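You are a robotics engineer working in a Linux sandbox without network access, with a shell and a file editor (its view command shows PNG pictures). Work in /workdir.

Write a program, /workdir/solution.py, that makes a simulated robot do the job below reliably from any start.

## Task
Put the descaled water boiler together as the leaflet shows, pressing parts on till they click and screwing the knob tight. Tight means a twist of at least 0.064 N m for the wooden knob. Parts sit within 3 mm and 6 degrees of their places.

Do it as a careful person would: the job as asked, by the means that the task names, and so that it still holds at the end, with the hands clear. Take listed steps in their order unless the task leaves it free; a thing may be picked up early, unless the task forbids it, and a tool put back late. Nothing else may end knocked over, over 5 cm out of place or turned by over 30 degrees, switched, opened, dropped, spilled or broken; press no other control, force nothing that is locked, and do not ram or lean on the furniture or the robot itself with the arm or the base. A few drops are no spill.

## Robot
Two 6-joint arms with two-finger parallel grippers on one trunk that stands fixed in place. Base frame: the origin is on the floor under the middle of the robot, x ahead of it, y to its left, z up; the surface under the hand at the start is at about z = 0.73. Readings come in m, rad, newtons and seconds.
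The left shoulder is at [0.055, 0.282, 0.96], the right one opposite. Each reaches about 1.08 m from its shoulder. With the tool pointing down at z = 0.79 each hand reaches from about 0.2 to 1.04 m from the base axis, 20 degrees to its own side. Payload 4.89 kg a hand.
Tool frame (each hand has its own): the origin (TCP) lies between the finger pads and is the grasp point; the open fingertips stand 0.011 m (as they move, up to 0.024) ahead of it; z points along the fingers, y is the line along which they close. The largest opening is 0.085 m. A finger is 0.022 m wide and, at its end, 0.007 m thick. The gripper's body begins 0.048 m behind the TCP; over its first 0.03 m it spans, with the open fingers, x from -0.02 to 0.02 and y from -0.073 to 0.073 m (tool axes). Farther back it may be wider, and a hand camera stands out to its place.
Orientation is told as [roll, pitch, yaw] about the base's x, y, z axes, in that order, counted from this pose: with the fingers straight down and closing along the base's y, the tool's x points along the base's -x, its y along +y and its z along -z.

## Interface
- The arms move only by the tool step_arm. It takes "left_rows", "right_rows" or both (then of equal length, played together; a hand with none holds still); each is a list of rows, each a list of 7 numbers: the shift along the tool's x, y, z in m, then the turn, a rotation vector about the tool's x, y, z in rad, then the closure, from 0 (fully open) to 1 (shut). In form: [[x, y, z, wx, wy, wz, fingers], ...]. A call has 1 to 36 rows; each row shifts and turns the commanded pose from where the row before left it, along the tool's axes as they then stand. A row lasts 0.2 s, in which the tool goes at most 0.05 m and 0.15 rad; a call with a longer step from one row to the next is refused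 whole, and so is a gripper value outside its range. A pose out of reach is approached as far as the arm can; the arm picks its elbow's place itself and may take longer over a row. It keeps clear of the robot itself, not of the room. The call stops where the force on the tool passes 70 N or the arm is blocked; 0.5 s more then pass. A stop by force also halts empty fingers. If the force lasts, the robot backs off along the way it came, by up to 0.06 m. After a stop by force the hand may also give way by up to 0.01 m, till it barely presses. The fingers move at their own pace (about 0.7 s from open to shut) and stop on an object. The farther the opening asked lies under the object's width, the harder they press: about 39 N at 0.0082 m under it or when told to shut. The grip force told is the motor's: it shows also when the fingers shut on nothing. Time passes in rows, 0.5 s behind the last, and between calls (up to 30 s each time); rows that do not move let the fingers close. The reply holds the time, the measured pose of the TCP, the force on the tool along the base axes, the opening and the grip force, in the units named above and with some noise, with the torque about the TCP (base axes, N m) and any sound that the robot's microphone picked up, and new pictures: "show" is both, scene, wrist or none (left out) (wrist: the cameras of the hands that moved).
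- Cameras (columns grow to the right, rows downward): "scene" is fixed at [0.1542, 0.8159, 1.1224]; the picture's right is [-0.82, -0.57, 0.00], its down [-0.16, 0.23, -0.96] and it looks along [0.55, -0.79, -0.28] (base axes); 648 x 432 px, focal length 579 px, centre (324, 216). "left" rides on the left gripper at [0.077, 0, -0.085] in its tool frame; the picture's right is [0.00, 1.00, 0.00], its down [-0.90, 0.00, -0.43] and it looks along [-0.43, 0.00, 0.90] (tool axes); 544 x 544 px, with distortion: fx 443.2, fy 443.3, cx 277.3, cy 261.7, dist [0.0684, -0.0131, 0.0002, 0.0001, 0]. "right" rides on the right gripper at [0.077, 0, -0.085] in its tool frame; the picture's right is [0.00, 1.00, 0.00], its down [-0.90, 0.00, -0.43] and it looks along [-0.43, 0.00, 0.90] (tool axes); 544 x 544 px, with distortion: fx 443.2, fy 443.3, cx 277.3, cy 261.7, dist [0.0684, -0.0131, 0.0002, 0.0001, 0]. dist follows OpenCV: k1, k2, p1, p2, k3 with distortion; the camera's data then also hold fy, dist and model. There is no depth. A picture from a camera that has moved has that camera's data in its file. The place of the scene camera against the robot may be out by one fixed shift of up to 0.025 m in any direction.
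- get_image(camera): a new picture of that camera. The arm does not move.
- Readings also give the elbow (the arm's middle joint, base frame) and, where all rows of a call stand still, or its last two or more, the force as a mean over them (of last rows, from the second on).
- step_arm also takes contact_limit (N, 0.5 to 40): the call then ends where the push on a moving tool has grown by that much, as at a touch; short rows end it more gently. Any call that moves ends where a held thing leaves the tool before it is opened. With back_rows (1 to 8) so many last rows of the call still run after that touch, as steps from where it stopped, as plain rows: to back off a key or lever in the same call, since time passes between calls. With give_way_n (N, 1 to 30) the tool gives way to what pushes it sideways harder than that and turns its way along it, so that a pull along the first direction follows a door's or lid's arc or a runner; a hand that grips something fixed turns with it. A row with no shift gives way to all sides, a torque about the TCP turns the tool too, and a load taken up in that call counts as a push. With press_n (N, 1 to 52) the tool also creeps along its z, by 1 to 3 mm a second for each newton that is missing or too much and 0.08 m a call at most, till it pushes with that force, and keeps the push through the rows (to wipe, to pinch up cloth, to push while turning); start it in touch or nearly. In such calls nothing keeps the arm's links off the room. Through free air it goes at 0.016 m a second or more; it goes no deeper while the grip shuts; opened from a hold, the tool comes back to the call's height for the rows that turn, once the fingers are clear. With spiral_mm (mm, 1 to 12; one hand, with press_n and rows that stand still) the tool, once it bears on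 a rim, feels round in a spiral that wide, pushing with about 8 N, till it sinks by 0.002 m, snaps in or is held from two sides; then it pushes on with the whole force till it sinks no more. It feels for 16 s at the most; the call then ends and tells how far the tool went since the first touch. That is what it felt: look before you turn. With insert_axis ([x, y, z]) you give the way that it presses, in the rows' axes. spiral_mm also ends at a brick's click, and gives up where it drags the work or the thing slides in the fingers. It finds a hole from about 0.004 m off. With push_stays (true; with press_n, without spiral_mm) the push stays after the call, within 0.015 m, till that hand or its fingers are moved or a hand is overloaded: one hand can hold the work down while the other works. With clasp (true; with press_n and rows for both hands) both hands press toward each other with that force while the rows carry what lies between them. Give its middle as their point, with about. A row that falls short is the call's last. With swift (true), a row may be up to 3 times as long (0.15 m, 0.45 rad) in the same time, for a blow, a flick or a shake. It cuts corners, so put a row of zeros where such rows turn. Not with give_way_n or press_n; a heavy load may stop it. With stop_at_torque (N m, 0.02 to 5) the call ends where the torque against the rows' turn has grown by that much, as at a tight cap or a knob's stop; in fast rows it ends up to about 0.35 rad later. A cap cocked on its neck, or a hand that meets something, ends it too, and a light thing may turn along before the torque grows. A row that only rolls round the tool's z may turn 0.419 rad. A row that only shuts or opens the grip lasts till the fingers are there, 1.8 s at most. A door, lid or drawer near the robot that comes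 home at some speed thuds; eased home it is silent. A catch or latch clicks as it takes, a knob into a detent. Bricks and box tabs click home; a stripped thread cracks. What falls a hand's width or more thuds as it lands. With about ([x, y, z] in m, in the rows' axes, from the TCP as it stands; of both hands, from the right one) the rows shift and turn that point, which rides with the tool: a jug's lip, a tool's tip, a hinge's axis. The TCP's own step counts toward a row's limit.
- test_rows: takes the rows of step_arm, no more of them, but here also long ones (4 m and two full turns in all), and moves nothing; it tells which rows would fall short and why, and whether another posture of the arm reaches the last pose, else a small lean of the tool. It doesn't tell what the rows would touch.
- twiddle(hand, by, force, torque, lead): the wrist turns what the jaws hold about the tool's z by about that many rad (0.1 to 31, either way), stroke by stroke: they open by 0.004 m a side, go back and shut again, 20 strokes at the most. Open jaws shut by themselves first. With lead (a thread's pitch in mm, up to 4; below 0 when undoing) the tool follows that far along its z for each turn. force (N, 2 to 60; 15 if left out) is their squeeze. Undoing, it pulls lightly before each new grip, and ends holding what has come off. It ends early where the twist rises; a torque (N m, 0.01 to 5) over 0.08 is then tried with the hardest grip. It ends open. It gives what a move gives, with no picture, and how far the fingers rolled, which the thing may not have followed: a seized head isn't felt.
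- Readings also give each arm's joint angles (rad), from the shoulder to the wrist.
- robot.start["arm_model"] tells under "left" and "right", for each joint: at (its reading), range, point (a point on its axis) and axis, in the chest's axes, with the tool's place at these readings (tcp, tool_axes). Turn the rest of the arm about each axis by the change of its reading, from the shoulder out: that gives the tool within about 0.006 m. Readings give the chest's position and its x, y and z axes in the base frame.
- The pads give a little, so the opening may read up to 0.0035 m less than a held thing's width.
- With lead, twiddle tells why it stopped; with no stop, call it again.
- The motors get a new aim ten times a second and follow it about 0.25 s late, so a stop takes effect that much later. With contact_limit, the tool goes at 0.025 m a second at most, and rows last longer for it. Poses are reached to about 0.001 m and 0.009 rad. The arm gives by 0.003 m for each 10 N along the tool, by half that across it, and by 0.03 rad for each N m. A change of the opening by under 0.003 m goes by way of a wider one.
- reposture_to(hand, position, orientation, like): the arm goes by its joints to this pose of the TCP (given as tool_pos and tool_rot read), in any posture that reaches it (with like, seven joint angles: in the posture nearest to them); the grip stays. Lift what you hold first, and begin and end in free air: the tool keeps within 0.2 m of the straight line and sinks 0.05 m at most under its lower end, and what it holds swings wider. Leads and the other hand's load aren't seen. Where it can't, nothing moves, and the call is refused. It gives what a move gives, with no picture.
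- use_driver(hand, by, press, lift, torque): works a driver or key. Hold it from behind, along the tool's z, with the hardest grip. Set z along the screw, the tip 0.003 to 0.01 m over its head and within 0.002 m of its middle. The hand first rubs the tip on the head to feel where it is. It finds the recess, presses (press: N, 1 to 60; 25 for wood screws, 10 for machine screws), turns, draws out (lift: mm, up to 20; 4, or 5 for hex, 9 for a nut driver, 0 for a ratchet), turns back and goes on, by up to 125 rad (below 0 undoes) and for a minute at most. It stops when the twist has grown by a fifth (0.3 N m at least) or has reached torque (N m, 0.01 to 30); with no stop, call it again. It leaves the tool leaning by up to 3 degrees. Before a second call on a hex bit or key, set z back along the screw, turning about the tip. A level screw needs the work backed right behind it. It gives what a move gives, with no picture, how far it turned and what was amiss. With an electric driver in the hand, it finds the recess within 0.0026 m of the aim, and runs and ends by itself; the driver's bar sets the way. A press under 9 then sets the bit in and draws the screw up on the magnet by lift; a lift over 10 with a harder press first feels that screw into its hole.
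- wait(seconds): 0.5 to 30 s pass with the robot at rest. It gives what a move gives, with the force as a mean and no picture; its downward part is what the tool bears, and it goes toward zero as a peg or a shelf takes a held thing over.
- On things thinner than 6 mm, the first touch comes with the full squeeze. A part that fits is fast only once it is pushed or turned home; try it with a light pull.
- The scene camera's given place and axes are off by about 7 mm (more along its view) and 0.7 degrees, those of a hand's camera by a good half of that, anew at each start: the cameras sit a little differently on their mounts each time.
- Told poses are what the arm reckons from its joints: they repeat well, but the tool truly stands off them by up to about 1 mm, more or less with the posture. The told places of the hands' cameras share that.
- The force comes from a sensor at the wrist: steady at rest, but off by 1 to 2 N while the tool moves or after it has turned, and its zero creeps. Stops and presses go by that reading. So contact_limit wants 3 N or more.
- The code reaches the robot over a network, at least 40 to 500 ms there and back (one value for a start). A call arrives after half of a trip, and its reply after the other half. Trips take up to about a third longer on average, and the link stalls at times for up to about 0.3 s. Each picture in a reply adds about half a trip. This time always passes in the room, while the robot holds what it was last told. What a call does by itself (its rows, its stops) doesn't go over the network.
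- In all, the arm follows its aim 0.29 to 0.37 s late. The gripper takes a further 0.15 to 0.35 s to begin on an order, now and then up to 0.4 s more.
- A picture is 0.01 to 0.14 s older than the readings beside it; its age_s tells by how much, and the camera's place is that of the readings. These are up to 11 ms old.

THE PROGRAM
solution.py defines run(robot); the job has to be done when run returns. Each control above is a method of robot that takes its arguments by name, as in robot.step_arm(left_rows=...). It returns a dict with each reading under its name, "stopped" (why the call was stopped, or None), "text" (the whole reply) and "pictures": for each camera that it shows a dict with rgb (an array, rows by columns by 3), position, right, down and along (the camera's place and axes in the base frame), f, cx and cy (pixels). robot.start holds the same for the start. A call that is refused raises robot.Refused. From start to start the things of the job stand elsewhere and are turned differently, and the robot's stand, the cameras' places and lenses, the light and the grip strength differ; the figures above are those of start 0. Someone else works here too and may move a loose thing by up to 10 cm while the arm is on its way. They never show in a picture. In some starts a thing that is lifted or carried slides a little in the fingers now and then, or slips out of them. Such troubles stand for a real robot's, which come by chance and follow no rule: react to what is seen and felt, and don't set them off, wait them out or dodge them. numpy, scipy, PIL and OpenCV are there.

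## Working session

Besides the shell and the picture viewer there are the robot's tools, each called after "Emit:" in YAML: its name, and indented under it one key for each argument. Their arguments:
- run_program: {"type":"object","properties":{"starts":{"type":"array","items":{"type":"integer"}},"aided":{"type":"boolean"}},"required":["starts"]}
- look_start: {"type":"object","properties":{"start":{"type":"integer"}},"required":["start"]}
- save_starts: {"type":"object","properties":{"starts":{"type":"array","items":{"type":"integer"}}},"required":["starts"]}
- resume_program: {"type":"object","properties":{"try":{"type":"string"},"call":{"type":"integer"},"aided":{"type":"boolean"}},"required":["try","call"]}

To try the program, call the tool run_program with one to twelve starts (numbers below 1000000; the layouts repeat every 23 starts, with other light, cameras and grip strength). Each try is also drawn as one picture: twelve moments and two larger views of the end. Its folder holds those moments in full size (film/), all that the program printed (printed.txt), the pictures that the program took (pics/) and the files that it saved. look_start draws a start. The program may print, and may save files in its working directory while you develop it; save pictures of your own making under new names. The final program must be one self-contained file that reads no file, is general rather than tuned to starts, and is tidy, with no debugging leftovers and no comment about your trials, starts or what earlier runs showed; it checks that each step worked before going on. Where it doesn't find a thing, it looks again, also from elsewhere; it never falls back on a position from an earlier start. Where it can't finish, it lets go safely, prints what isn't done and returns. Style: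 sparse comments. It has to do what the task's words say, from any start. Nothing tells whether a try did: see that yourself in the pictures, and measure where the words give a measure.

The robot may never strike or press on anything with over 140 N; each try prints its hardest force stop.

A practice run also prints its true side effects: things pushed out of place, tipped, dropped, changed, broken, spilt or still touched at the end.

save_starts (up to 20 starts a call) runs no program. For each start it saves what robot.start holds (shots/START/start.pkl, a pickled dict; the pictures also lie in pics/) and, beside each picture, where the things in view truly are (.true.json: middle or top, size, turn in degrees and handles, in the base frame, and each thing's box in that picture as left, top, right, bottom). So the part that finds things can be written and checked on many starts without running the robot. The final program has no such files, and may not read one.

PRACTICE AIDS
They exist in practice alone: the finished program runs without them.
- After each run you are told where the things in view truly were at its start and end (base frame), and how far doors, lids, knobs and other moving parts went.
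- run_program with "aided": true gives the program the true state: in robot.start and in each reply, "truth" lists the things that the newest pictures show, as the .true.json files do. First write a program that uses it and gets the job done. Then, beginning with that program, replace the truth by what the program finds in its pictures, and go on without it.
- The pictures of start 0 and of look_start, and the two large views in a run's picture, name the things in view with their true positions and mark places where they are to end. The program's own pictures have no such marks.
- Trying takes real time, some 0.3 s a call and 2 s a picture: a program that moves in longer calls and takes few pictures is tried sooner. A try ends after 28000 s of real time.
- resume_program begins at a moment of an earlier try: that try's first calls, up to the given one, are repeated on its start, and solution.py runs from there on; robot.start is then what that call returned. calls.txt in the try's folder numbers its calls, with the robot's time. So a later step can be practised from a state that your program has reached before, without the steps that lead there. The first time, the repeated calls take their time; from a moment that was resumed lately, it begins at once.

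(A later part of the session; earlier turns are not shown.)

View /workdir/v/a.png

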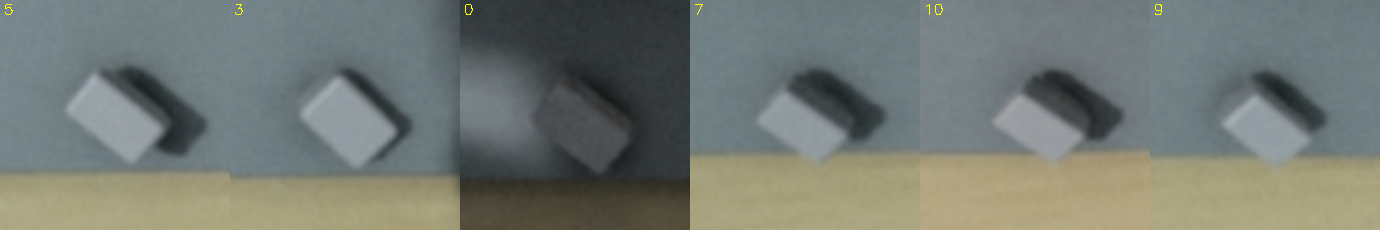

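```bash
cd /workdir && python3 - <<'EOF'
import glob,re,collections
# rank of the winning candidate in every search
C=collections.Counter(); odd=[]
for d in sorted(glob.glob('/workdir/runs/0[34]*_start*')):
    try: L=[l for l in open(d+'/log.txt')]
    except: continue
    cur=[];k=None
    for l in L+['0 x']:
        w=l.split()
        kk=w[2] if w[1]=='spot' else None
        if kk!=k and cur:
            sc=[c[0] for c in cur]; r=sc.index(max(sc))
            if max(sc)>0.33:
                C[r]+=1
                if r>0: odd.append((d[-12:],k,cur[0][2],[c[:2] for c in cur]))
            cur=[]
        k=kk
        if kk: cur.append((float(w[-2]),int(w[-1]),w[0]))
print(C)
for o in odd: print(*o)
EOF
```

```text
Counter({0: 888, 1: 35, 4: 28, 7: 17, 3: 17, 5: 17, 2: 16, 6: 14, 8: 11, 12: 4, 11: 2, 14: 2, 10: 1, 16: 1})
030_start113 switch 0 [(0.33, 3), (0.62, 3)]
030_start113 switch 157 [(0.3, 3), (0.56, 3)]
030_start113 steam 367 [(0.09, 3), (0.34, 3), (0.03, 3), (0.12, 3), (0.12, 3), (0.33, 3), (0.68, 3)]
030_start113 switch 367 [(0.32, 3), (0.58, 3)]
030_start113 switch 537 [(0.37, 3), (0.6, 3)]
030_start113 switch 713 [(0.21, 3), (0.38, 3), (0.02, 3), (0.31, 2), (0.29, 3), (0.06, 3), (0.2, 2), (0.36, 2), (0.47, 3), (0.02, 3)]
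030_start113 lamp 857 [(0.01, 3), (0.01, 3), (0.03, 3), (0.03, 3), (0.56, 3)]
030_start114 switch 0 [(0.3, 3), (0.73, 3)]
030_start114 steam 340 [(0.24, 3), (0.06, 3), (0.2, 3), (0.31, 3), (0.38, 3), (0.1, 3), (0.42, 3), (0.37, 3), (0.52, 3)]
030_start114 steam 409 [(0.01, 1), (0.44, 2), (0.44, 2), (0.25, 2), (0.24, 2), (0.11, 2), (0.08, 1), (0.36, 2)]
030_start114 steam 422 [(0.03, 1), (0.44, 2), (0.44, 2), (0.12, 2), (0.27, 2), (0.38, 2), (0.36, 2), (0.08, 1)]
030_start114 steam 435 [(0.05, 1), (0.44, 2), (0.44, 2), (0.12, 2), (0.23, 2), (0.21, 1), (0.12, 2), (0.36, 2)]
030_start114 steam 463 [(0.04, 2), (0.47, 2), (0.36, 1), (0.31, 1), (0.0, 1), (0.26, 1)]
030_start114 steam 471 [(0.25, 3), (0.03, 3), (0.31, 3), (0.34, 3), (0.39, 3), (0.36, 3), (0.53, 3), (0.62, 3)]
030_start114 switch 471 [(0.33, 3), (0.72, 3)]
030_start114 steam 546 [(0.11, 1), (0.36, 2), (0.2, 2), (0.0, 1), (0.33, 1), (0.1, 1), (0.05, 1)]
030_start114 steam 585 [(0.17, 2), (0.38, 1), (0.33, 1), (0.44, 1), (0.04, 1), (0.03, 1), (0.05, 1)]
030_start114 steam 597 [(0.25, 1), (0.35, 1), (0.33, 1), (0.01, 1), (0.02, 1), (0.22, 1), (0.07, 1), (0.42, 2)]
030_start114 steam 620 [(0.22, 3), (0.03, 3), (0.28, 3), (0.32, 3), (0.28, 3), (0.38, 3), (0.12, 3), (0.43, 3), (0.39, 3)]
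030_start114 switch 620 [(0.28, 3), (0.74, 3)]
030_start114 steam 689 [(0.05, 1), (0.0, 1), (0.21, 2), (0.29, 2), (0.38, 2), (0.24, 2), (0.29, 2)]
030_start114 steam 701 [(0.02, 1), (0.26, 2), (0.02, 1), (0.38, 2), (0.27, 2), (0.25, 2), (0.32, 2)]
030_start114 steam 713 [(0.0, 1), (0.4, 2), (0.39, 2), (0.07, 1), (0.3, 2), (0.21, 2), (0.22, 2)]
030_start114 steam 746 [(0.27, 3), (0.03, 3), (0.31, 3), (0.31, 3), (0.39, 3), (0.39, 3), (0.54, 3), (0.57, 3)]
030_start114 switch 746 [(0.33, 3), (0.72, 3)]
030_start114 steam 814 [(0.03, 2), (0.4, 2), (0.27, 1), (0.0, 1), (0.0, 1), (0.01, 1)]
030_start114 switch 1156 [(0.25, 2), (0.0, 1), (0.21, 2), (0.24, 2), (0.3, 2), (0.4, 1), (0.26, 2)]
030_start114 switch 1179 [(0.38, 1), (0.27, 1), (0.13, 1), (0.28, 1), (0.15, 1), (0.33, 1), (0.44, 1), (0.34, 1)]
030_start114 switch 1197 [(0.29, 1), (0.01, 1), (0.31, 1), (0.2, 1), (0.28, 2), (0.2, 1), (0.37, 3), (0.29, 3), (0.34, 3), (0.13, 3), (0.26, 3), (0.16, 3), (0.34, 3), (0.32, 3), (0.13, 3), (0.08, 3)]
030_start114 switch 1234 [(0.22, 1), (0.19, 1), (0.24, 1), (0.18, 1), (0.22, 1), (0.39, 1), (0.26, 2), (0.37, 2), (0.17, 2)]
030_start114 switch 1257 [(0.36, 2), (0.03, 1), (0.01, 1), (0.41, 1), (0.0, 1), (0.32, 1), (0.35, 1), (0.05, 1)]
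030_start114 switch 1338 [(0.33, 1), (0.11, 1), (0.2, 1), (0.36, 1), (0.09, 1), (0.44, 1), (0.07, 1)]
030_start114 switch 1362 [(0.22, 1), (0.16, 1), (0.3, 1), (0.43, 1), (0.0, 1), (0.21, 1), (0.38, 1), (0.2, 2), (0.19, 2)]
030_start114 switch 1381 [(0.33, 3), (0.26, 3), (0.29, 3), (0.28, 3), (0.35, 3), (0.26, 3), (0.31, 3), (0.46, 3), (0.11, 3), (0.07, 3)]
030_start114 switch 1467 [(0.44, 1), (0.29, 1), (0.49, 1), (0.43, 2), (0.49, 1), (0.36, 2), (0.24, 2), (0.33, 2)]
030_start114 switch 1531 [(0.31, 3), (0.29, 3), (0.38, 3), (0.33, 3), (0.36, 3), (0.19, 3), (0.35, 3), (0.27, 3), (0.13, 3), (0.07, 3)]
030_start114 switch 1601 [(0.27, 2), (0.03, 2), (0.01, 1), (0.19, 2), (0.15, 2), (0.12, 2), (0.28, 2), (0.21, 2), (0.31, 3), (0.29, 3), (0.33, 3), (0.36, 3), (0.19, 3), (0.35, 3), (0.27, 3), (0.13, 3), (0.07, 3)]
030_start114 switch 1636 [(0.23, 2), (0.24, 2), (0.12, 2), (0.2, 2), (0.13, 2), (0.17, 2), (0.18, 2), (0.0, 1), (0.31, 3), (0.29, 3), (0.33, 3), (0.19, 3), (0.35, 3), (0.27, 3), (0.13, 3), (0.07, 3)]
030_start114 switch 1677 [(0.23, 1), (0.06, 1), (0.39, 1), (0.04, 2), (0.28, 2), (0.29, 2), (0.45, 1)]
030_start114 switch 1704 [(0.33, 1), (0.22, 1), (0.31, 1), (0.16, 1), (0.29, 2), (0.4, 1), (0.25, 1)]
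030_start114 switch 1729 [(0.24, 1), (0.16, 1), (0.27, 1), (0.0, 1), (0.21, 1), (0.44, 1), (0.14, 1), (0.01, 1), (0.16, 2)]
030_start114 switch 1813 [(0.24, 2), (0.0, 1), (0.2, 2), (0.27, 2), (0.28, 2), (0.25, 2), (0.43, 1)]
030_start114 switch 1857 [(0.23, 2), (0.0, 2), (0.16, 2), (0.25, 1), (0.35, 1), (0.27, 1), (0.01, 2), (0.18, 1)]
030_start114 switch 1877 [(0.0, 1), (0.0, 1), (0.38, 1), (0.34, 1), (0.31, 1), (0.21, 1), (0.37, 1), (0.0, 1)]
030_start114 switch 1921 [(0.35, 3), (0.25, 3), (0.27, 3), (0.33, 3), (0.23, 3), (0.31, 3), (0.28, 3), (0.37, 3), (0.13, 3), (0.09, 3)]
030_start114 switch 2003 [(0.43, 1), (0.3, 1), (0.45, 1), (0.4, 2), (0.51, 1), (0.36, 2), (0.22, 2), (0.32, 2)]
030_start114 switch 2039 [(0.33, 3), (0.4, 3), (0.29, 3), (0.36, 3), (0.16, 3), (0.3, 3), (0.36, 3), (0.21, 3), (0.13, 3), (0.07, 3)]
030_start114 switch 2105 [(0.32, 2), (0.35, 1), (0.25, 1), (0.06, 2), (0.0, 1), (0.13, 2), (0.2, 2), (0.23, 2)]
030_start114 switch 2127 [(0.24, 1), (0.21, 2), (0.17, 2), (0.13, 2), (0.33, 2), (0.08, 2), (0.33, 3), (0.29, 3), (0.36, 3), (0.16, 3), (0.3, 3), (0.36, 3), (0.21, 3), (0.13, 3), (0.07, 3)]
030_start114 switch 2164 [(0.32, 1), (0.12, 2), (0.28, 2), (0.11, 2), (0.09, 2), (0.23, 2), (0.01, 1), (0.0, 1), (0.33, 3), (0.29, 3), (0.16, 3), (0.3, 3), (0.36, 3), (0.21, 3), (0.13, 3), (0.07, 3)]
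030_start114 switch 2206 [(0.34, 1), (0.19, 1), (0.32, 1), (0.09, 1), (0.38, 1), (0.37, 1), (0.28, 1)]
030_start114 switch 2232 [(0.0, 1), (0.25, 1), (0.06, 1), (0.51, 1), (0.17, 1), (0.09, 2), (0.02, 2), (0.01, 1)]
030_start114 switch 2251 [(0.34, 3), (0.3, 3), (0.23, 3), (0.28, 3), (0.3, 3), (0.35, 3), (0.15, 3), (0.39, 3), (0.18, 3), (0.04, 3)]
030_start114 switch 2315 [(0.22, 2), (0.07, 2), (0.08, 1), (0.01, 1), (0.12, 2), (0.21, 2), (0.22, 1), (0.34, 3), (0.3, 3), (0.23, 3), (0.28, 3), (0.3, 3), (0.35, 3), (0.15, 3), (0.18, 3), (0.04, 3)]
030_start114 switch 2350 [(0.04, 1), (0.27, 2), (0.19, 2), (0.24, 2), (0.1, 2), (0.06, 2), (0.34, 3), (0.3, 3), (0.23, 3), (0.28, 3), (0.3, 3), (0.15, 3), (0.18, 3), (0.04, 3)]
030_start114 switch 2398 [(0.24, 2), (0.0, 1), (0.32, 2), (0.3, 2), (0.25, 2), (0.28, 1), (0.31, 1), (0.34, 3), (0.3, 3), (0.23, 3), (0.28, 3), (0.3, 3), (0.15, 3), (0.18, 3), (0.04, 3)]
030_start114 switch 2434 [(0.28, 1), (0.34, 1), (0.22, 2), (0.07, 1), (0.05, 1), (0.36, 1), (0.5, 1), (0.42, 1), (0.21, 2)]
030_start114 switch 2546 [(0.21, 1), (0.22, 1), (0.29, 2), (0.38, 2), (0.24, 2), (0.31, 2), (0.37, 2)]
030_start114 switch 2581 [(0.43, 1), (0.0, 1), (0.5, 1), (0.4, 2), (0.53, 1), (0.34, 2), (0.21, 2), (0.34, 2)]
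030_start114 switch 2601 [(0.12, 1), (0.49, 1), (0.03, 2), (0.11, 2), (0.01, 1)]
030_start114 switch 2701 [(0.23, 2), (0.0, 1), (0.25, 2), (0.26, 2), (0.31, 2), (0.38, 1), (0.32, 2), (0.18, 1)]
030_start114 switch 2724 [(0.32, 1), (0.33, 1), (0.06, 1), (0.32, 1), (0.31, 1), (0.43, 1), (0.09, 1), (0.5, 1)]
030_start114 switch 2740 [(0.33, 1), (0.09, 2), (0.29, 2), (0.26, 2), (0.35, 1), (0.28, 2), (0.0, 1), (0.36, 2)]
030_start114 switch 2760 [(0.34, 1), (0.22, 2), (0.0, 1), (0.01, 1), (0.39, 1), (0.5, 1), (0.15, 1), (0.24, 2)]
030_start114 switch 2866 [(0.33, 1), (0.13, 1), (0.31, 1), (0.13, 1), (0.4, 1), (0.22, 1), (0.43, 1), (0.26, 1)]
030_start114 switch 2892 [(0.2, 1), (0.34, 1), (0.15, 1), (0.29, 1), (0.48, 1), (0.0, 1), (0.22, 1), (0.22, 2), (0.03, 2)]
030_start114 switch 3015 [(0.3, 3), (0.31, 3), (0.34, 3), (0.28, 3), (0.19, 3), (0.32, 3), (0.15, 3), (0.34, 3), (0.12, 3), (0.07, 3)]
030_start114 switch 3139 [(0.37, 3), (0.29, 3), (0.38, 3), (0.31, 3), (0.2, 3), (0.29, 3), (0.19, 3), (0.34, 3), (0.12, 3), (0.07, 3)]
030_start114 switch 3282 [(0.3, 3), (0.26, 3), (0.33, 3), (0.42, 3), (0.27, 3), (0.29, 3), (0.31, 3), (0.24, 3), (0.14, 3), (0.08, 3)]
030_start115 steam 333 [(0.04, 3), (0.24, 3), (0.76, 3)]
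030_start115 switch 749 [(0.24, 3), (0.44, 2), (0.26, 3), (0.31, 3), (0.22, 3), (0.16, 3), (0.2, 2), (0.17, 3), (0.53, 3), (0.33, 3)]
030_start116 steam 270 [(0.04, 3), (0.18, 3), (0.31, 3), (0.3, 3), (0.3, 3), (0.78, 3)]
030_start116 switch 595 [(0.3, 3), (0.25, 3), (0.44, 3), (0.41, 2), (0.04, 3), (0.26, 3), (0.28, 2), (0.06, 2), (0.23, 3), (0.05, 3)]
030_start116 switch 665 [(0.34, 1), (0.26, 2), (0.27, 2), (0.0, 1), (0.22, 1), (0.38, 2), (0.46, 2), (0.21, 1), (0.02, 1)]
030_start116 switch 688 [(0.39, 1), (0.23, 2), (0.41, 2), (0.32, 1), (0.2, 1), (0.32, 2), (0.12, 2)]
030_start116 switch 709 [(0.39, 1), (0.31, 2), (0.42, 2), (0.29, 1), (0.21, 1), (0.4, 2), (0.14, 2)]
030_start116 switch 737 [(0.41, 1), (0.35, 1), (0.27, 2), (0.31, 1), (0.31, 1), (0.51, 1), (0.19, 1), (0.03, 1), (0.22, 1)]
030_start116 switch 760 [(0.04, 1), (0.41, 1), (0.03, 1), (0.35, 1), (0.44, 1), (0.26, 1), (0.36, 1)]
030_start116 switch 774 [(0.31, 3), (0.36, 2), (0.29, 3), (0.35, 3), (0.38, 3), (0.08, 3), (0.05, 3), (0.31, 3), (0.31, 3), (0.22, 3)]
030_start116 switch 845 [(0.18, 1), (0.09, 1), (0.28, 2), (0.17, 2), (0.29, 2), (0.29, 2), (0.19, 1), (0.06, 2), (0.16, 1), (0.28, 1), (0.31, 3), (0.36, 2), (0.29, 3), (0.35, 3), (0.38, 3), (0.08, 3), (0.05, 3), (0.31, 3), (0.31, 3), (0.22, 3)]
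030_start116 switch 882 [(0.31, 1), (0.06, 1), (0.31, 2), (0.38, 2), (0.28, 2), (0.05, 2), (0.19, 1), (0.35, 2), (0.15, 1)]
030_start116 switch 964 [(0.35, 3), (0.4, 2), (0.03, 3), (0.28, 3), (0.11, 2), (0.21, 3), (0.06, 3), (0.26, 3), (0.57, 3)]
030_start116 switch 1027 [(0.32, 2), (0.04, 1), (0.27, 1), (0.19, 2), (0.11, 1), (0.39, 1), (0.57, 1)]
030_start116 switch 1054 [(0.07, 1), (0.0, 1), (0.0, 1), (0.28, 1), (0.43, 1), (0.26, 1), (0.54, 1)]
030_start116 switch 1078 [(0.31, 1), (0.32, 1), (0.29, 2), (0.34, 2), (0.54, 1), (0.3, 1), (0.0, 1), (0.08, 1), (0.44, 1)]
030_start116 switch 1099 [(0.31, 1), (0.29, 2), (0.34, 2), (0.31, 1), (0.5, 1), (0.0, 1), (0.03, 1)]
030_start116 switch 1118 [(0.25, 1), (0.2, 1), (0.36, 1), (0.27, 1), (0.39, 1), (0.32, 1), (0.38, 1), (0.05, 1)]
030_start116 switch 1134 [(0.33, 3), (0.37, 2), (0.27, 3), (0.33, 3), (0.07, 3), (0.27, 3), (0.18, 3), (0.15, 3), (0.6, 3)]
030_start116 switch 1223 [(0.22, 1), (0.15, 2), (0.11, 1), (0.0, 1), (0.0, 2), (0.01, 2), (0.0, 1), (0.33, 3), (0.37, 2), (0.27, 3), (0.33, 3), (0.07, 3), (0.27, 3), (0.18, 3), (0.15, 3), (0.1, 3)]
030_start116 switch 1261 [(0.31, 1), (0.0, 1), (0.4, 1), (0.16, 2), (0.32, 2), (0.34, 2), (0.17, 2), (0.01, 1)]
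030_start116 switch 1287 [(0.33, 1), (0.25, 2), (0.28, 1), (0.35, 2), (0.0, 1), (0.0, 1), (0.29, 1), (0.04, 1)]
030_start116 switch 1329 [(0.17, 1), (0.3, 3), (0.03, 1), (0.27, 3), (0.15, 2), (0.4, 2), (0.26, 3), (0.26, 3), (0.59, 3)]
030_start116 switch 1426 [(0.22, 1), (0.22, 1), (0.22, 1), (0.21, 2), (0.02, 1), (0.47, 2), (0.2, 2), (0.05, 2)]
030_start116 switch 1447 [(0.23, 1), (0.21, 1), (0.24, 1), (0.14, 2), (0.17, 1), (0.48, 2), (0.19, 2), (0.05, 2)]
030_start116 switch 1469 [(0.23, 1), (0.22, 1), (0.25, 1), (0.19, 2), (0.02, 1), (0.46, 2), (0.19, 2), (0.09, 2)]
030_start116 lamp 1669 [(0.01, 3), (0.01, 3), (0.0, 3), (0.27, 3), (0.04, 3), (0.09, 2), (0.08, 3), (0.06, 3), (0.67, 3)]
030_start117 switch 0 [(0.5, 3), (0.29, 3), (0.29, 3), (0.42, 3), (0.57, 1)]
030_start117 steam 401 [(0.08, 3), (0.67, 3)]
030_start117 steam 472 [(0.02, 1), (0.39, 2), (0.37, 1), (0.43, 2), (0.34, 1), (0.06, 1), (0.36, 1)]
030_start117 steam 488 [(0.09, 1), (0.42, 1), (0.1, 1), (0.2, 1), (0.13, 1), (0.0, 1), (0.42, 1), (0.46, 1), (0.15, 1)]
030_start117 steam 508 [(0.02, 1), (0.21, 1), (0.19, 1), (0.01, 2), (0.01, 2), (0.08, 3), (0.28, 3), (0.27, 3), (0.45, 3), (0.4, 3), (0.46, 3), (0.44, 3), (0.38, 3)]
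030_start117 steam 544 [(0.05, 3), (0.1, 3), (0.32, 3), (0.63, 3)]
030_start117 steam 619 [(0.12, 1), (0.43, 2), (0.43, 2), (0.38, 1), (0.39, 1), (0.06, 1), (0.23, 1)]
030_start117 steam 1291 [(0.07, 3), (0.03, 3), (0.11, 3), (0.07, 3), (0.32, 3), (0.29, 3), (0.45, 3), (0.43, 3), (0.46, 3)]
030_start117 steam 1371 [(0.12, 1), (0.38, 2), (0.28, 1), (0.35, 2), (0.33, 2), (0.37, 2), (0.32, 2)]
030_start117 steam 1385 [(0.28, 1), (0.39, 2), (0.1, 2), (0.23, 2), (0.32, 2), (0.12, 2)]
030_start117 steam 1398 [(0.06, 1), (0.3, 1), (0.23, 2), (0.23, 2), (0.39, 2), (0.06, 1), (0.0, 1), (0.31, 2)]
030_start117 steam 1446 [(0.06, 3), (0.02, 3), (0.28, 3), (0.07, 3), (0.41, 3), (0.33, 3), (0.31, 3), (0.44, 3), (0.42, 3)]
030_start117 steam 1525 [(0.17, 1), (0.0, 1), (0.37, 2), (0.34, 2), (0.17, 1), (0.34, 2), (0.32, 2), (0.0, 1)]
030_start117 steam 1539 [(0.06, 1), (0.0, 1), (0.23, 2), (0.27, 2), (0.22, 2), (0.06, 1), (0.3, 2), (0.3, 2), (0.06, 3), (0.28, 3), (0.07, 3), (0.41, 3), (0.33, 3), (0.31, 3), (0.44, 3), (0.42, 3), (0.0, 2)]
030_start117 steam 1562 [(0.2, 1), (0.34, 2), (0.32, 1), (0.32, 2), (0.42, 2), (0.34, 2), (0.1, 1)]
030_start117 steam 1609 [(0.07, 3), (0.08, 3), (0.31, 3), (0.27, 3), (0.45, 3), (0.31, 3), (0.47, 3), (0.46, 3), (0.0, 2)]
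030_start117 steam 1690 [(0.01, 1), (0.37, 1), (0.25, 1), (0.36, 2), (0.48, 1), (0.42, 1), (0.29, 1), (0.04, 1)]
030_start117 steam 1702 [(0.22, 1), (0.26, 2), (0.13, 1), (0.03, 1), (0.31, 1), (0.23, 2), (0.24, 2), (0.07, 3), (0.31, 3), (0.27, 3), (0.45, 3), (0.31, 3), (0.46, 3), (0.0, 2), (0.22, 2)]
030_start117 steam 1723 [(0.18, 1), (0.09, 2), (0.29, 1), (0.32, 2), (0.42, 2), (0.31, 2), (0.15, 1)]
030_start117 steam 1769 [(0.08, 3), (0.03, 3), (0.3, 3), (0.07, 3), (0.41, 3), (0.47, 3), (0.43, 3), (0.49, 3), (0.46, 3)]
030_start117 steam 1847 [(0.01, 1), (0.37, 2), (0.51, 1), (0.3, 1), (0.29, 1), (0.25, 1), (0.25, 2), (0.38, 1)]
030_start117 steam 1860 [(0.26, 2), (0.2, 1), (0.15, 1), (0.02, 1), (0.21, 2), (0.29, 1), (0.64, 1)]
030_start117 steam 1884 [(0.24, 2), (0.0, 1), (0.23, 2), (0.12, 1), (0.08, 2), (0.13, 2), (0.17, 1), (0.08, 3), (0.3, 3), (0.07, 3), (0.41, 3), (0.47, 3), (0.43, 3), (0.46, 3), (0.02, 2)]
030_start117 steam 1948 [(0.07, 3), (0.02, 3), (0.28, 3), (0.07, 3), (0.41, 3), (0.48, 3), (0.34, 3), (0.41, 3), (0.44, 3)]
030_start117 steam 2025 [(0.33, 1), (0.13, 1), (0.37, 1), (0.0, 1), (0.41, 2), (0.35, 1), (0.26, 2), (0.17, 1)]
030_start117 steam 2091 [(0.07, 3), (0.08, 3), (0.12, 3), (0.3, 3), (0.32, 3), (0.41, 3), (0.42, 3), (0.42, 3), (0.34, 3)]
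030_start117 steam 2172 [(0.15, 1), (0.4, 2), (0.33, 1), (0.32, 2), (0.33, 2), (0.34, 2), (0.11, 1), (0.31, 2)]
030_start117 steam 2284 [(0.07, 3), (0.29, 3), (0.09, 3), (0.07, 3), (0.43, 3), (0.39, 3), (0.42, 3), (0.44, 3), (0.02, 2)]
030_start117 steam 2501 [(0.08, 3), (0.0, 3), (0.12, 3), (0.25, 3), (0.31, 3), (0.45, 3), (0.44, 3), (0.31, 3), (0.32, 3)]
030_start117 steam 2764 [(0.03, 3), (0.11, 3), (0.27, 3), (0.33, 3), (0.46, 3), (0.43, 3), (0.45, 3), (0.01, 3), (0.25, 3)]
030_start117 steam 2893 [(0.05, 3), (0.28, 3), (0.08, 3), (0.31, 3), (0.41, 3), (0.0, 3), (0.42, 3), (0.51, 3), (0.02, 2)]
030_start117 lamp 2893 [(0.07, 2), (0.04, 3), (0.0, 3), (0.05, 3), (0.06, 2), (0.08, 2), (0.04, 3), (0.54, 3)]
030_start117 steam 3022 [(0.04, 3), (0.28, 3), (0.07, 3), (0.42, 3), (0.26, 3), (0.4, 3), (0.41, 3), (0.45, 3), (0.29, 3)]
030_start117 lamp 3022 [(0.0, 3), (0.04, 3), (0.06, 2), (0.06, 2), (0.03, 2), (0.0, 3), (0.03, 2), (0.04, 3), (0.64, 3)]
030_start118 steam 314 [(0.06, 3), (0.71, 3)]
030_start118 switch 739 [(0.34, 3), (0.12, 3), (0.33, 2), (0.68, 3)]
030_start118 lamp 914 [(0.0, 3), (0.01, 3), (0.51, 3)]
031_start121 switch 0 [(0.31, 3), (0.74, 3)]
031_start123 switch 0 [(0.3, 3), (0.35, 3), (0.1, 2), (0.1, 2), (0.69, 2)]
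031_start123 switch 194 [(0.3, 3), (0.02, 3), (0.1, 2), (0.69, 2)]
031_start124 switch 0 [(0.1, 1), (0.24, 1), (0.05, 1), (0.55, 3)]
031_start124 switch 329 [(0.06, 1), (0.34, 1), (0.06, 1), (0.07, 2), (0.55, 3)]
031_start126 switch 0 [(0.37, 1), (0.67, 3)]
032_start123 switch 0 [(0.26, 3), (0.03, 3), (0.13, 2), (0.65, 2)]
032_start123 switch 137 [(0.32, 3), (0.4, 3), (0.06, 2), (0.17, 2), (0.64, 2)]
032_start124 switch 0 [(0.07, 1), (0.22, 1), (0.04, 1), (0.05, 2), (0.56, 3)]
032_start124 lid 121 [(0.28, 3), (0.79, 3)]
032_start124 switch 121 [(0.09, 1), (0.31, 1), (0.05, 1), (0.01, 2), (0.59, 3)]
033_start128 switch 490 [(0.24, 1), (0.36, 2), (0.19, 1), (0.12, 2), (0.14, 1), (0.02, 1)]
033_start128 switch 506 [(0.24, 1), (0.41, 2), (0.28, 1), (0.1, 2), (0.13, 1), (0.03, 1), (0.02, 1)]
033_start128 switch 524 [(0.15, 1), (0.41, 2), (0.32, 1), (0.11, 2), (0.09, 1), (0.02, 1), (0.02, 1)]
033_start132 switch 443 [(0.0, 1), (0.21, 1), (0.0, 1), (0.25, 2), (0.08, 2), (0.24, 2), (0.23, 2), (0.22, 2), (0.27, 3), (0.34, 3), (0.37, 3), (0.3, 3), (0.36, 3), (0.3, 3), (0.31, 3), (0.1, 3), (0.38, 3)]
033_start132 switch 489 [(0.2, 1), (0.39, 1), (0.08, 1), (0.16, 1), (0.31, 1), (0.41, 1), (0.21, 1), (0.29, 1), (0.3, 2)]
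033_start133 switch 295 [(0.27, 1), (0.27, 1), (0.44, 2), (0.07, 2), (0.0, 1), (0.07, 2), (0.1, 1)]
033_start133 switch 314 [(0.36, 1), (0.25, 1), (0.06, 2), (0.09, 2), (0.0, 1), (0.43, 2), (0.11, 1)]
034_start136 switch 0 [(0.31, 3), (0.62, 3)]
034_start137 switch 0 [(0.46, 3), (0.29, 3), (0.26, 3), (0.55, 3)]
034_start141 switch 429 [(0.34, 2), (0.0, 2), (0.01, 2), (0.32, 2), (0.25, 2), (0.43, 1)]
035_start144 switch 0 [(0.32, 3), (0.73, 3)]
035_start146 switch 0 [(0.23, 3), (0.29, 3), (0.05, 2), (0.11, 2), (0.4, 2), (0.0, 3), (0.04, 3), (0.35, 1)]
035_start146 switch 343 [(0.1, 2), (0.02, 3), (0.13, 3), (0.61, 2)]
035_start147 switch 0 [(0.25, 1), (0.0, 1), (0.26, 3), (0.21, 3), (0.55, 3)]
037_start151 switch 0 [(0.34, 3), (0.32, 3), (0.54, 3), (0.29, 3), (0.21, 3), (0.34, 3), (0.27, 3), (0.15, 3)]
038_start159 lid 0 [(0.23, 3), (0.64, 3)]
038_start160 switch 0 [(0.38, 3), (0.73, 3)]
038_start165 switch 0 [(0.32, 3), (0.58, 3)]
040_start163 switch 0 [(0.52, 3), (0.31, 3), (0.31, 3), (0.47, 3), (0.56, 1)]
040_start169 switch 0 [(0.31, 3), (0.29, 2), (0.21, 3), (0.37, 2), (0.65, 2)]
040_start170 switch 0 [(0.24, 1), (0.1, 1), (0.55, 3), (0.28, 3), (0.05, 2), (0.03, 3), (0.03, 3), (0.02, 2)]
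```

```bash
cd /workdir && wc -l src/*.py && cat src/i_bench.py
```

```text
   93 src/a_base.py
  172 src/b_shape.py
  144 src/c_parts.py
  125 src/d_view.py
  278 src/e_fit.py
  142 src/f_hand.py
   87 src/g_room.py
  170 src/h_grip.py
  255 src/i_bench.py
  416 src/j_job.py
 1882 total


# ---------------------------------------------------------------- what is where

class Bench:
    def __init__(self, robot):
        self.robot = robot
        self.hands = [Hand(robot, side) for side in ("left", "right")]
        self.body = self.table = self.area = self.standing = None
        self.boards, self.views, self.fitted, self.snags = [], [], [], []
        self.loose = {}
        self.far = 0.7

    def whole(self, shape=BODY):
        return Group([(shape, pose())] + [(kind.shape, kind.seat) for kind in self.fitted])

    def boiler(self, shape=BODY):
        return [] if self.body is None else [(self.whole(shape), self.body)]

    def parts(self, without=None):
        standing = [(kind.shape, shifted(self.body @ kind.seat, kind.entry * Z)) for kind in KINDS if kind is self.standing]
        return [(kind.shape, T) for kind, T in self.loose.items() if kind is not without] + standing

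    def aboard(self, kind):
        """Whether a loose part lies on the boiler, at or near its place."""
        off = apply(self.loose[kind], kind.shape.middle) - apply(self.body @ kind.seat, kind.shape.middle)
        return norm(off[:2]) < 0.06 and off[2] > -0.02

    def ground(self, without=None):
        return Ground(self.boards + self.boiler(BULK) + self.parts(without) + self.snags, self.far)

    def level_at(self, point):
        if point[2] > TABLE + 0.12:
            return TABLE + (0.149 if LID in self.fitted else 0.14)
        on_board = any(outside(apply(T, shape.corners), point) < 0 for shape, T in self.boards)
        return BOARD_TOP if on_board else TABLE

    def levels_near(self, point):
        return {self.level_at(point + 0.012 * level(a)) for a in np.arange(8) * np.pi / 4}

    def handiest(self, point):
        return min(self.hands, key=lambda hand: norm(hand.arm.base - point))

    def other(self, hand):
        return self.hands[hand is self.hands[0]]

    def go(self, hand, goal, alone=True):
        if alone:
            self.park(self.other(hand))
        if hand.move(*self.ground().path(hand.arm, hand.aim, goal, hand.bulk())):
            raise Trouble(f"the {hand.side} hand was stopped on its way")
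        if norm((hand.T - goal)[:3, 3]) > 2 * MM:
            hand.move(goal, contact_limit=6)
        if norm((hand.T - goal)[:3, 3]) > 8 * MM:
            hand.arm.tried += [goal, goal]
            raise Trouble(f"the {hand.side} hand fell short")

    def park(self, *hands):
        for hand in sorted(hands, key=lambda hand: -hand.T[2, 3]):
            if norm((hand.T - hand.home)[:3, 3]) > 0.03:
                self.go(hand, hand.home, alone=False)

    def survey(self, shift=0.0):
        """Pictures of the whole table, both hands sweeping side by side."""
        self.views = []
        for (x, way), y in itertools.product(((0.72, 1), (0.56, -1), (0.4, 1)), (-0.21, 0, 0.21)):
            goals = [pose((x + shift, way * y + side, 1.08), DOWN) for side in (0.22, -0.22)]
            rows = {}
            for hand, goal in zip(self.hands, goals):
                hand.opening = 0 if hand.load else WIDE
                rows[hand.side + "_rows"] = hand.rows([goal])
            n = max(map(len, rows.values()))
            reply = self.robot.step_arm(**{name: r + [[0.0] * 6 + r[0][6:]] * (n - len(r)) for name, r in rows.items()})
            for hand, goal in zip(self.hands, goals):
                hand.read(reply)
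                hand.arrive(goal)
                self.views.append(hand.look())

    def take_stock(self):
        """Finds the boiler, the boards and the loose parts in the survey's pictures."""
        score, T = find_body(self.whole(), self.views)
        if score < 0.3:
            raise Trouble("the body is not to be seen")
        self.body = T
        self.boards = find_boards(self.views, self.boiler(BULK))
        note('boards', [show(T) for _, T in self.boards], 'body', round(score, 2), show(self.body))  #DEV
        if self.area is None:
            self.area = np.vstack([apply(T, shape.corners) for shape, T in self.boards])
            self.table = np.vstack([self.table, self.area])
            self.far = np.mean([T[0, 3] for _, T in self.boards]) + 0.13
        self.loose = {}
        taken = [*self.fitted, self.standing] + [hand.load.kind for hand in self.hands if hand.load]
        for kind in (FILTER, TUBE, LID, HANDLE, KNOB, LENS, COVER):
            if kind not in taken:
                self.spot(kind, self.views)

    def first_look(self):
        self.survey()
        for i in (0, 1):
            find_mount(self.views[i::2])
        self.table = find_table(self.views)
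        self.take_stock()
        for hand in self.hands[::-1]:
            self.body = calibrate(self.see_body(hand, 3), self.body)

    def look_round(self, shift=0.0):
        self.park(*self.hands)
        self.survey(shift)
        self.take_stock()

    def spot(self, kind, views, shun=()):
        """Looks for the part in the pictures and notes where it lies."""
        self.loose.pop(kind, None)
        screens = self.boiler(BULK) + self.parts()
        spots = candidates(kind, views, TABLE + 0.02, screens, self.table, self.area)
        if kind is TUBE:
            spots = [apply(T, PEG + 0.05 * Z) for shape, T in self.boards if shape is LID_BOARD] + spots
        if kind in SMALL and (HANDLE in self.fitted or LID in self.fitted):
            outline = apply(self.body, self.whole().corners)
            spots += candidates(kind, views, TABLE + 0.16, (), outline, outline)[:2]
        top = 0.33
        for point in spots:
            near = seeing(views, point, self.boiler(BULK))
            if top > 0.55 or not near or any(norm((point - p)[:2]) < 0.02 for p in shun):
                continue
            span = 0.3 * np.ptp(kind.shape.corners, axis=0).max() + 0.008
            fits = identify(kind, point, [self.level_at(point)], near, span, self.boiler(BULK))
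            score, T = max(fits, key=lambda fit: fit[0])
            score *= colour_match(kind, T, near) * (1 if len(near) > 1 else 0.85)
            note('spot', kind.name, point, round(score, 2), len(near))  #DEV
            if score > top:
                top, self.loose[kind] = score, T

    def close_views(self, hand, point, rise, count):
        """Pictures of a point from several sides."""
        ground, pts = self.ground(), np.vstack(gripper_points(WIDE, WIDE))
        ahead, options, views = unit((point - hand.arm.base) * (1, 1, 0)), [], []
        roll, around = hand.arm.joints(hand.T)[5], apply(inv(self.body), point + ring(0, 0.015, 0, 1)[0])
        for lean, turn in itertools.product((0, 0.3, 0.6), np.arange(16) * np.pi / 8):
            R = rot(np.cross(ahead, Z) * lean) @ rot(Z * turn) @ DOWN
            T = pose(point - rise * R[:, 2], R)
            lift = max(0.03 - ground.room(apply(T, pts)), ground.intrusion(apply(T, pts)), 0)
            T = shifted(T, lift * Z)
            if hand.arm.reaches(np.array([T, shifted(T, 0.06 * Z)])).all():
                eye = (T @ hand.camera)[:3, 3]
                hidden = point[2] < TABLE + 0.1 and self.whole().hides(around, apply(inv(self.body), eye)).mean() > 0.3
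                options.append((3 * lean + 8 * lift + 3 * hidden + 0.15 * abs(hand.arm.joints(T)[5] - roll), T, eye))
        if not options:
            raise Trouble(f"the {hand.side} hand cannot get a view")
        hand.opening = WIDE
        for _ in range(count):
            _, T, _ = min(options, key=lambda o: o[0] + 25 * sum(max(0.115 - norm(o[2] - v.eye), 0) for v in views))
            self.go(hand, T)
            views.append(hand.look())
        return views

    def onlooker(self, hand):
        """Brings the other hand to where its camera shows the top and the bottom of the part in this one."""
        other, ground, pts = self.other(hand), self.ground(), np.vstack(gripper_points(WIDE, WIDE))
        (shape, T), = hand.carried()
        point = (apply(T, shape.middle) + apply(self.body, BODY.middle)) / 2
        busy, options = arm_balls(hand.arm, hand.T), []
        leans = [0 * Z] + [lean * level(a) for lean in (0.3, 0.6) for a in np.arange(8) * np.pi / 4]
        for lean, turn, distance in itertools.product(leans, np.arange(12) * np.pi / 6, (0.29, 0.35, 0.42)):
            R = rot(lean) @ rot(Z * turn) @ DOWN
            ray = R @ other.camera[:3, :3] @ unit((0, -0.15, 1))
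            tool = pose(point - distance * ray - R @ other.camera[:3, 3], R)
            if ground.room(apply(tool, pts)) > 0.03 and tool[2, 3] > TABLE + 0.18 and other.arm.reaches(tool):
                spare = clearance(arm_balls(other.arm, tool), busy)
                cost = strain(other.arm, tool, ground) + 8 * distance + 3 * (ray @ T[:3, 1]) ** 2 + 30 * max(0.07 - spare, 0)
                if spare > 0.04 and cost < np.inf:
                    options.append((-cost, (cost, tool)))
        screens = Group([(Shape(plain=finger_blocks(hand.gap) + palm_blocks()), hand.T), (BULK, self.body)])
        ranked = []
        for cost, tool in best(options, 60):
            eye = (tool @ other.camera)[:3, 3]
            edges = shape.outline(apply(inv(T), eye))[0]
            heights = edges[~screens.hides(apply(T, edges), eye), 2] - shape.middle[2]
            ranked.append((-cost - sum(60 / (15 + (s * heights > 0.03).sum()) for s in (-1, 1)), tool))
        other.opening = WIDE
        for tool in best(ranked, 20):
            if all(clearance(arm_balls(other.arm, via), busy) > 0.02 for via in ground.path(other.arm, other.aim, tool, pts)):
                self.go(other, tool, alone=False)
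                return other
        return hand

    def track_body(self, views, enough=0.42):
        """Updates the boiler's pose if it is still about where it was; less will do to show that it has not moved."""
        whole = self.whole()

        def fit(T):
            T = refine(whole, T, views, (2, 2, 0.01, 0.01, 0.01, 1.5), (8, 5, 3, 2, 1.5))
            moved = inv(self.body) @ T
            still = norm(moved[:3, 3]) < 3 * MM and norm(rotvec(moved)) < 2 * DEG
            return support(whole, T, views), T, still

        score, T, still = fit(self.body)
        if score < 0.5:
            tries = [scan(whole, self.body @ pose(R=rot(Z * a * DEG)), views, 0.014, MM) for a in range(-24, 25, 3)]
            score, T, still = max([(score, T, still), *map(fit, best(tries, 2))], key=lambda found: found[0])
        note('body', views[0].name, round(score, 2), ((T - self.body)[:2, 3] / MM).round(1), round(rotvec(inv(self.body) @ T)[2] / DEG, 1))  #DEV
        keep(views, BODY, T)  #DEV
        if there := score > enough * (0.78 if still else 1):
            self.body = T
        return there

    def see_body(self, hand, count=2):
        for shift in (0.0, -0.05, None):
            views = self.close_views(hand, self.body[:3, 3] + 0.14 * Z, 0.11, count)
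            if self.track_body(views):
                return views
            if shift is not None:
                self.look_round(shift)
        raise Trouble("the body is not to be seen")

    def inspect(self, kind, enough):
        """Measures from close by how the part lies; gives how well it shows, or 0 if it is not there."""
        point, aboard = apply(self.loose[kind], kind.shape.middle), self.aboard(kind)
        views = self.close_views(self.handiest(point), point, 0.05 + 0.6 * np.ptp(kind.shape.corners, axis=0).max(), 2)
        fits = []
        if aboard:
            for view in views:
                view.screens.append((kind.shape, self.loose[kind]))
            self.track_body(views, 0.35)
            fits = near_seat(kind, self.body @ kind.seat, views, self.boiler())
        if kind in SMALL or not aboard:
            fits += identify(kind, point, self.levels_near(point), views, 0.008, self.boiler())
        if 0.25 < max(score for score, _ in fits) < 0.52:
            fits += askew(kind.shape, fits, views, self.boiler())
        score, T = max(fits, key=lambda fit: fit[0])
        note('close', kind.name, views[0].name, sorted({(round(a, 2), round(U[2, 2], 1)) for a, U in fits})[::-1][:2], round(colour_match(kind, T, views, 0.1), 2), show(T), against_truth(kind, T))  #DEV
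        keep(views, kind.shape, T)  #DEV
        if score * colour_match(kind, T, views, 0.1) > (0.52 if aboard and kind is LID else enough * kind.clarity):
            self.loose[kind] = T
            return score
        self.spot(kind, views)
        return 0

    def see_part(self, kind):
        """Finds the part; if it is not where it was, looks over the whole table again, and on the boiler."""
        for shift, enough in ((None, 0.48), (0.0, 0.46), (-0.05, 0.42), (0.04, 0.38)):
            if shift is not None:
                self.look_round(shift)
            shun = []
            while kind in self.loose and len(shun) < 3:
                shun.append(apply(self.loose[kind], kind.shape.middle))
                if score := self.inspect(kind, enough):
                    return score
                if kind not in self.loose and shift is not None:
                    self.spot(kind, self.views, shun)
            if shift is not None:
                self.loose[kind] = self.body @ kind.seat
                if score := self.inspect(kind, enough) or kind in self.loose and self.inspect(kind, enough):
                    return score
        raise Lost(f"the {kind.name} is not to be found")
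```

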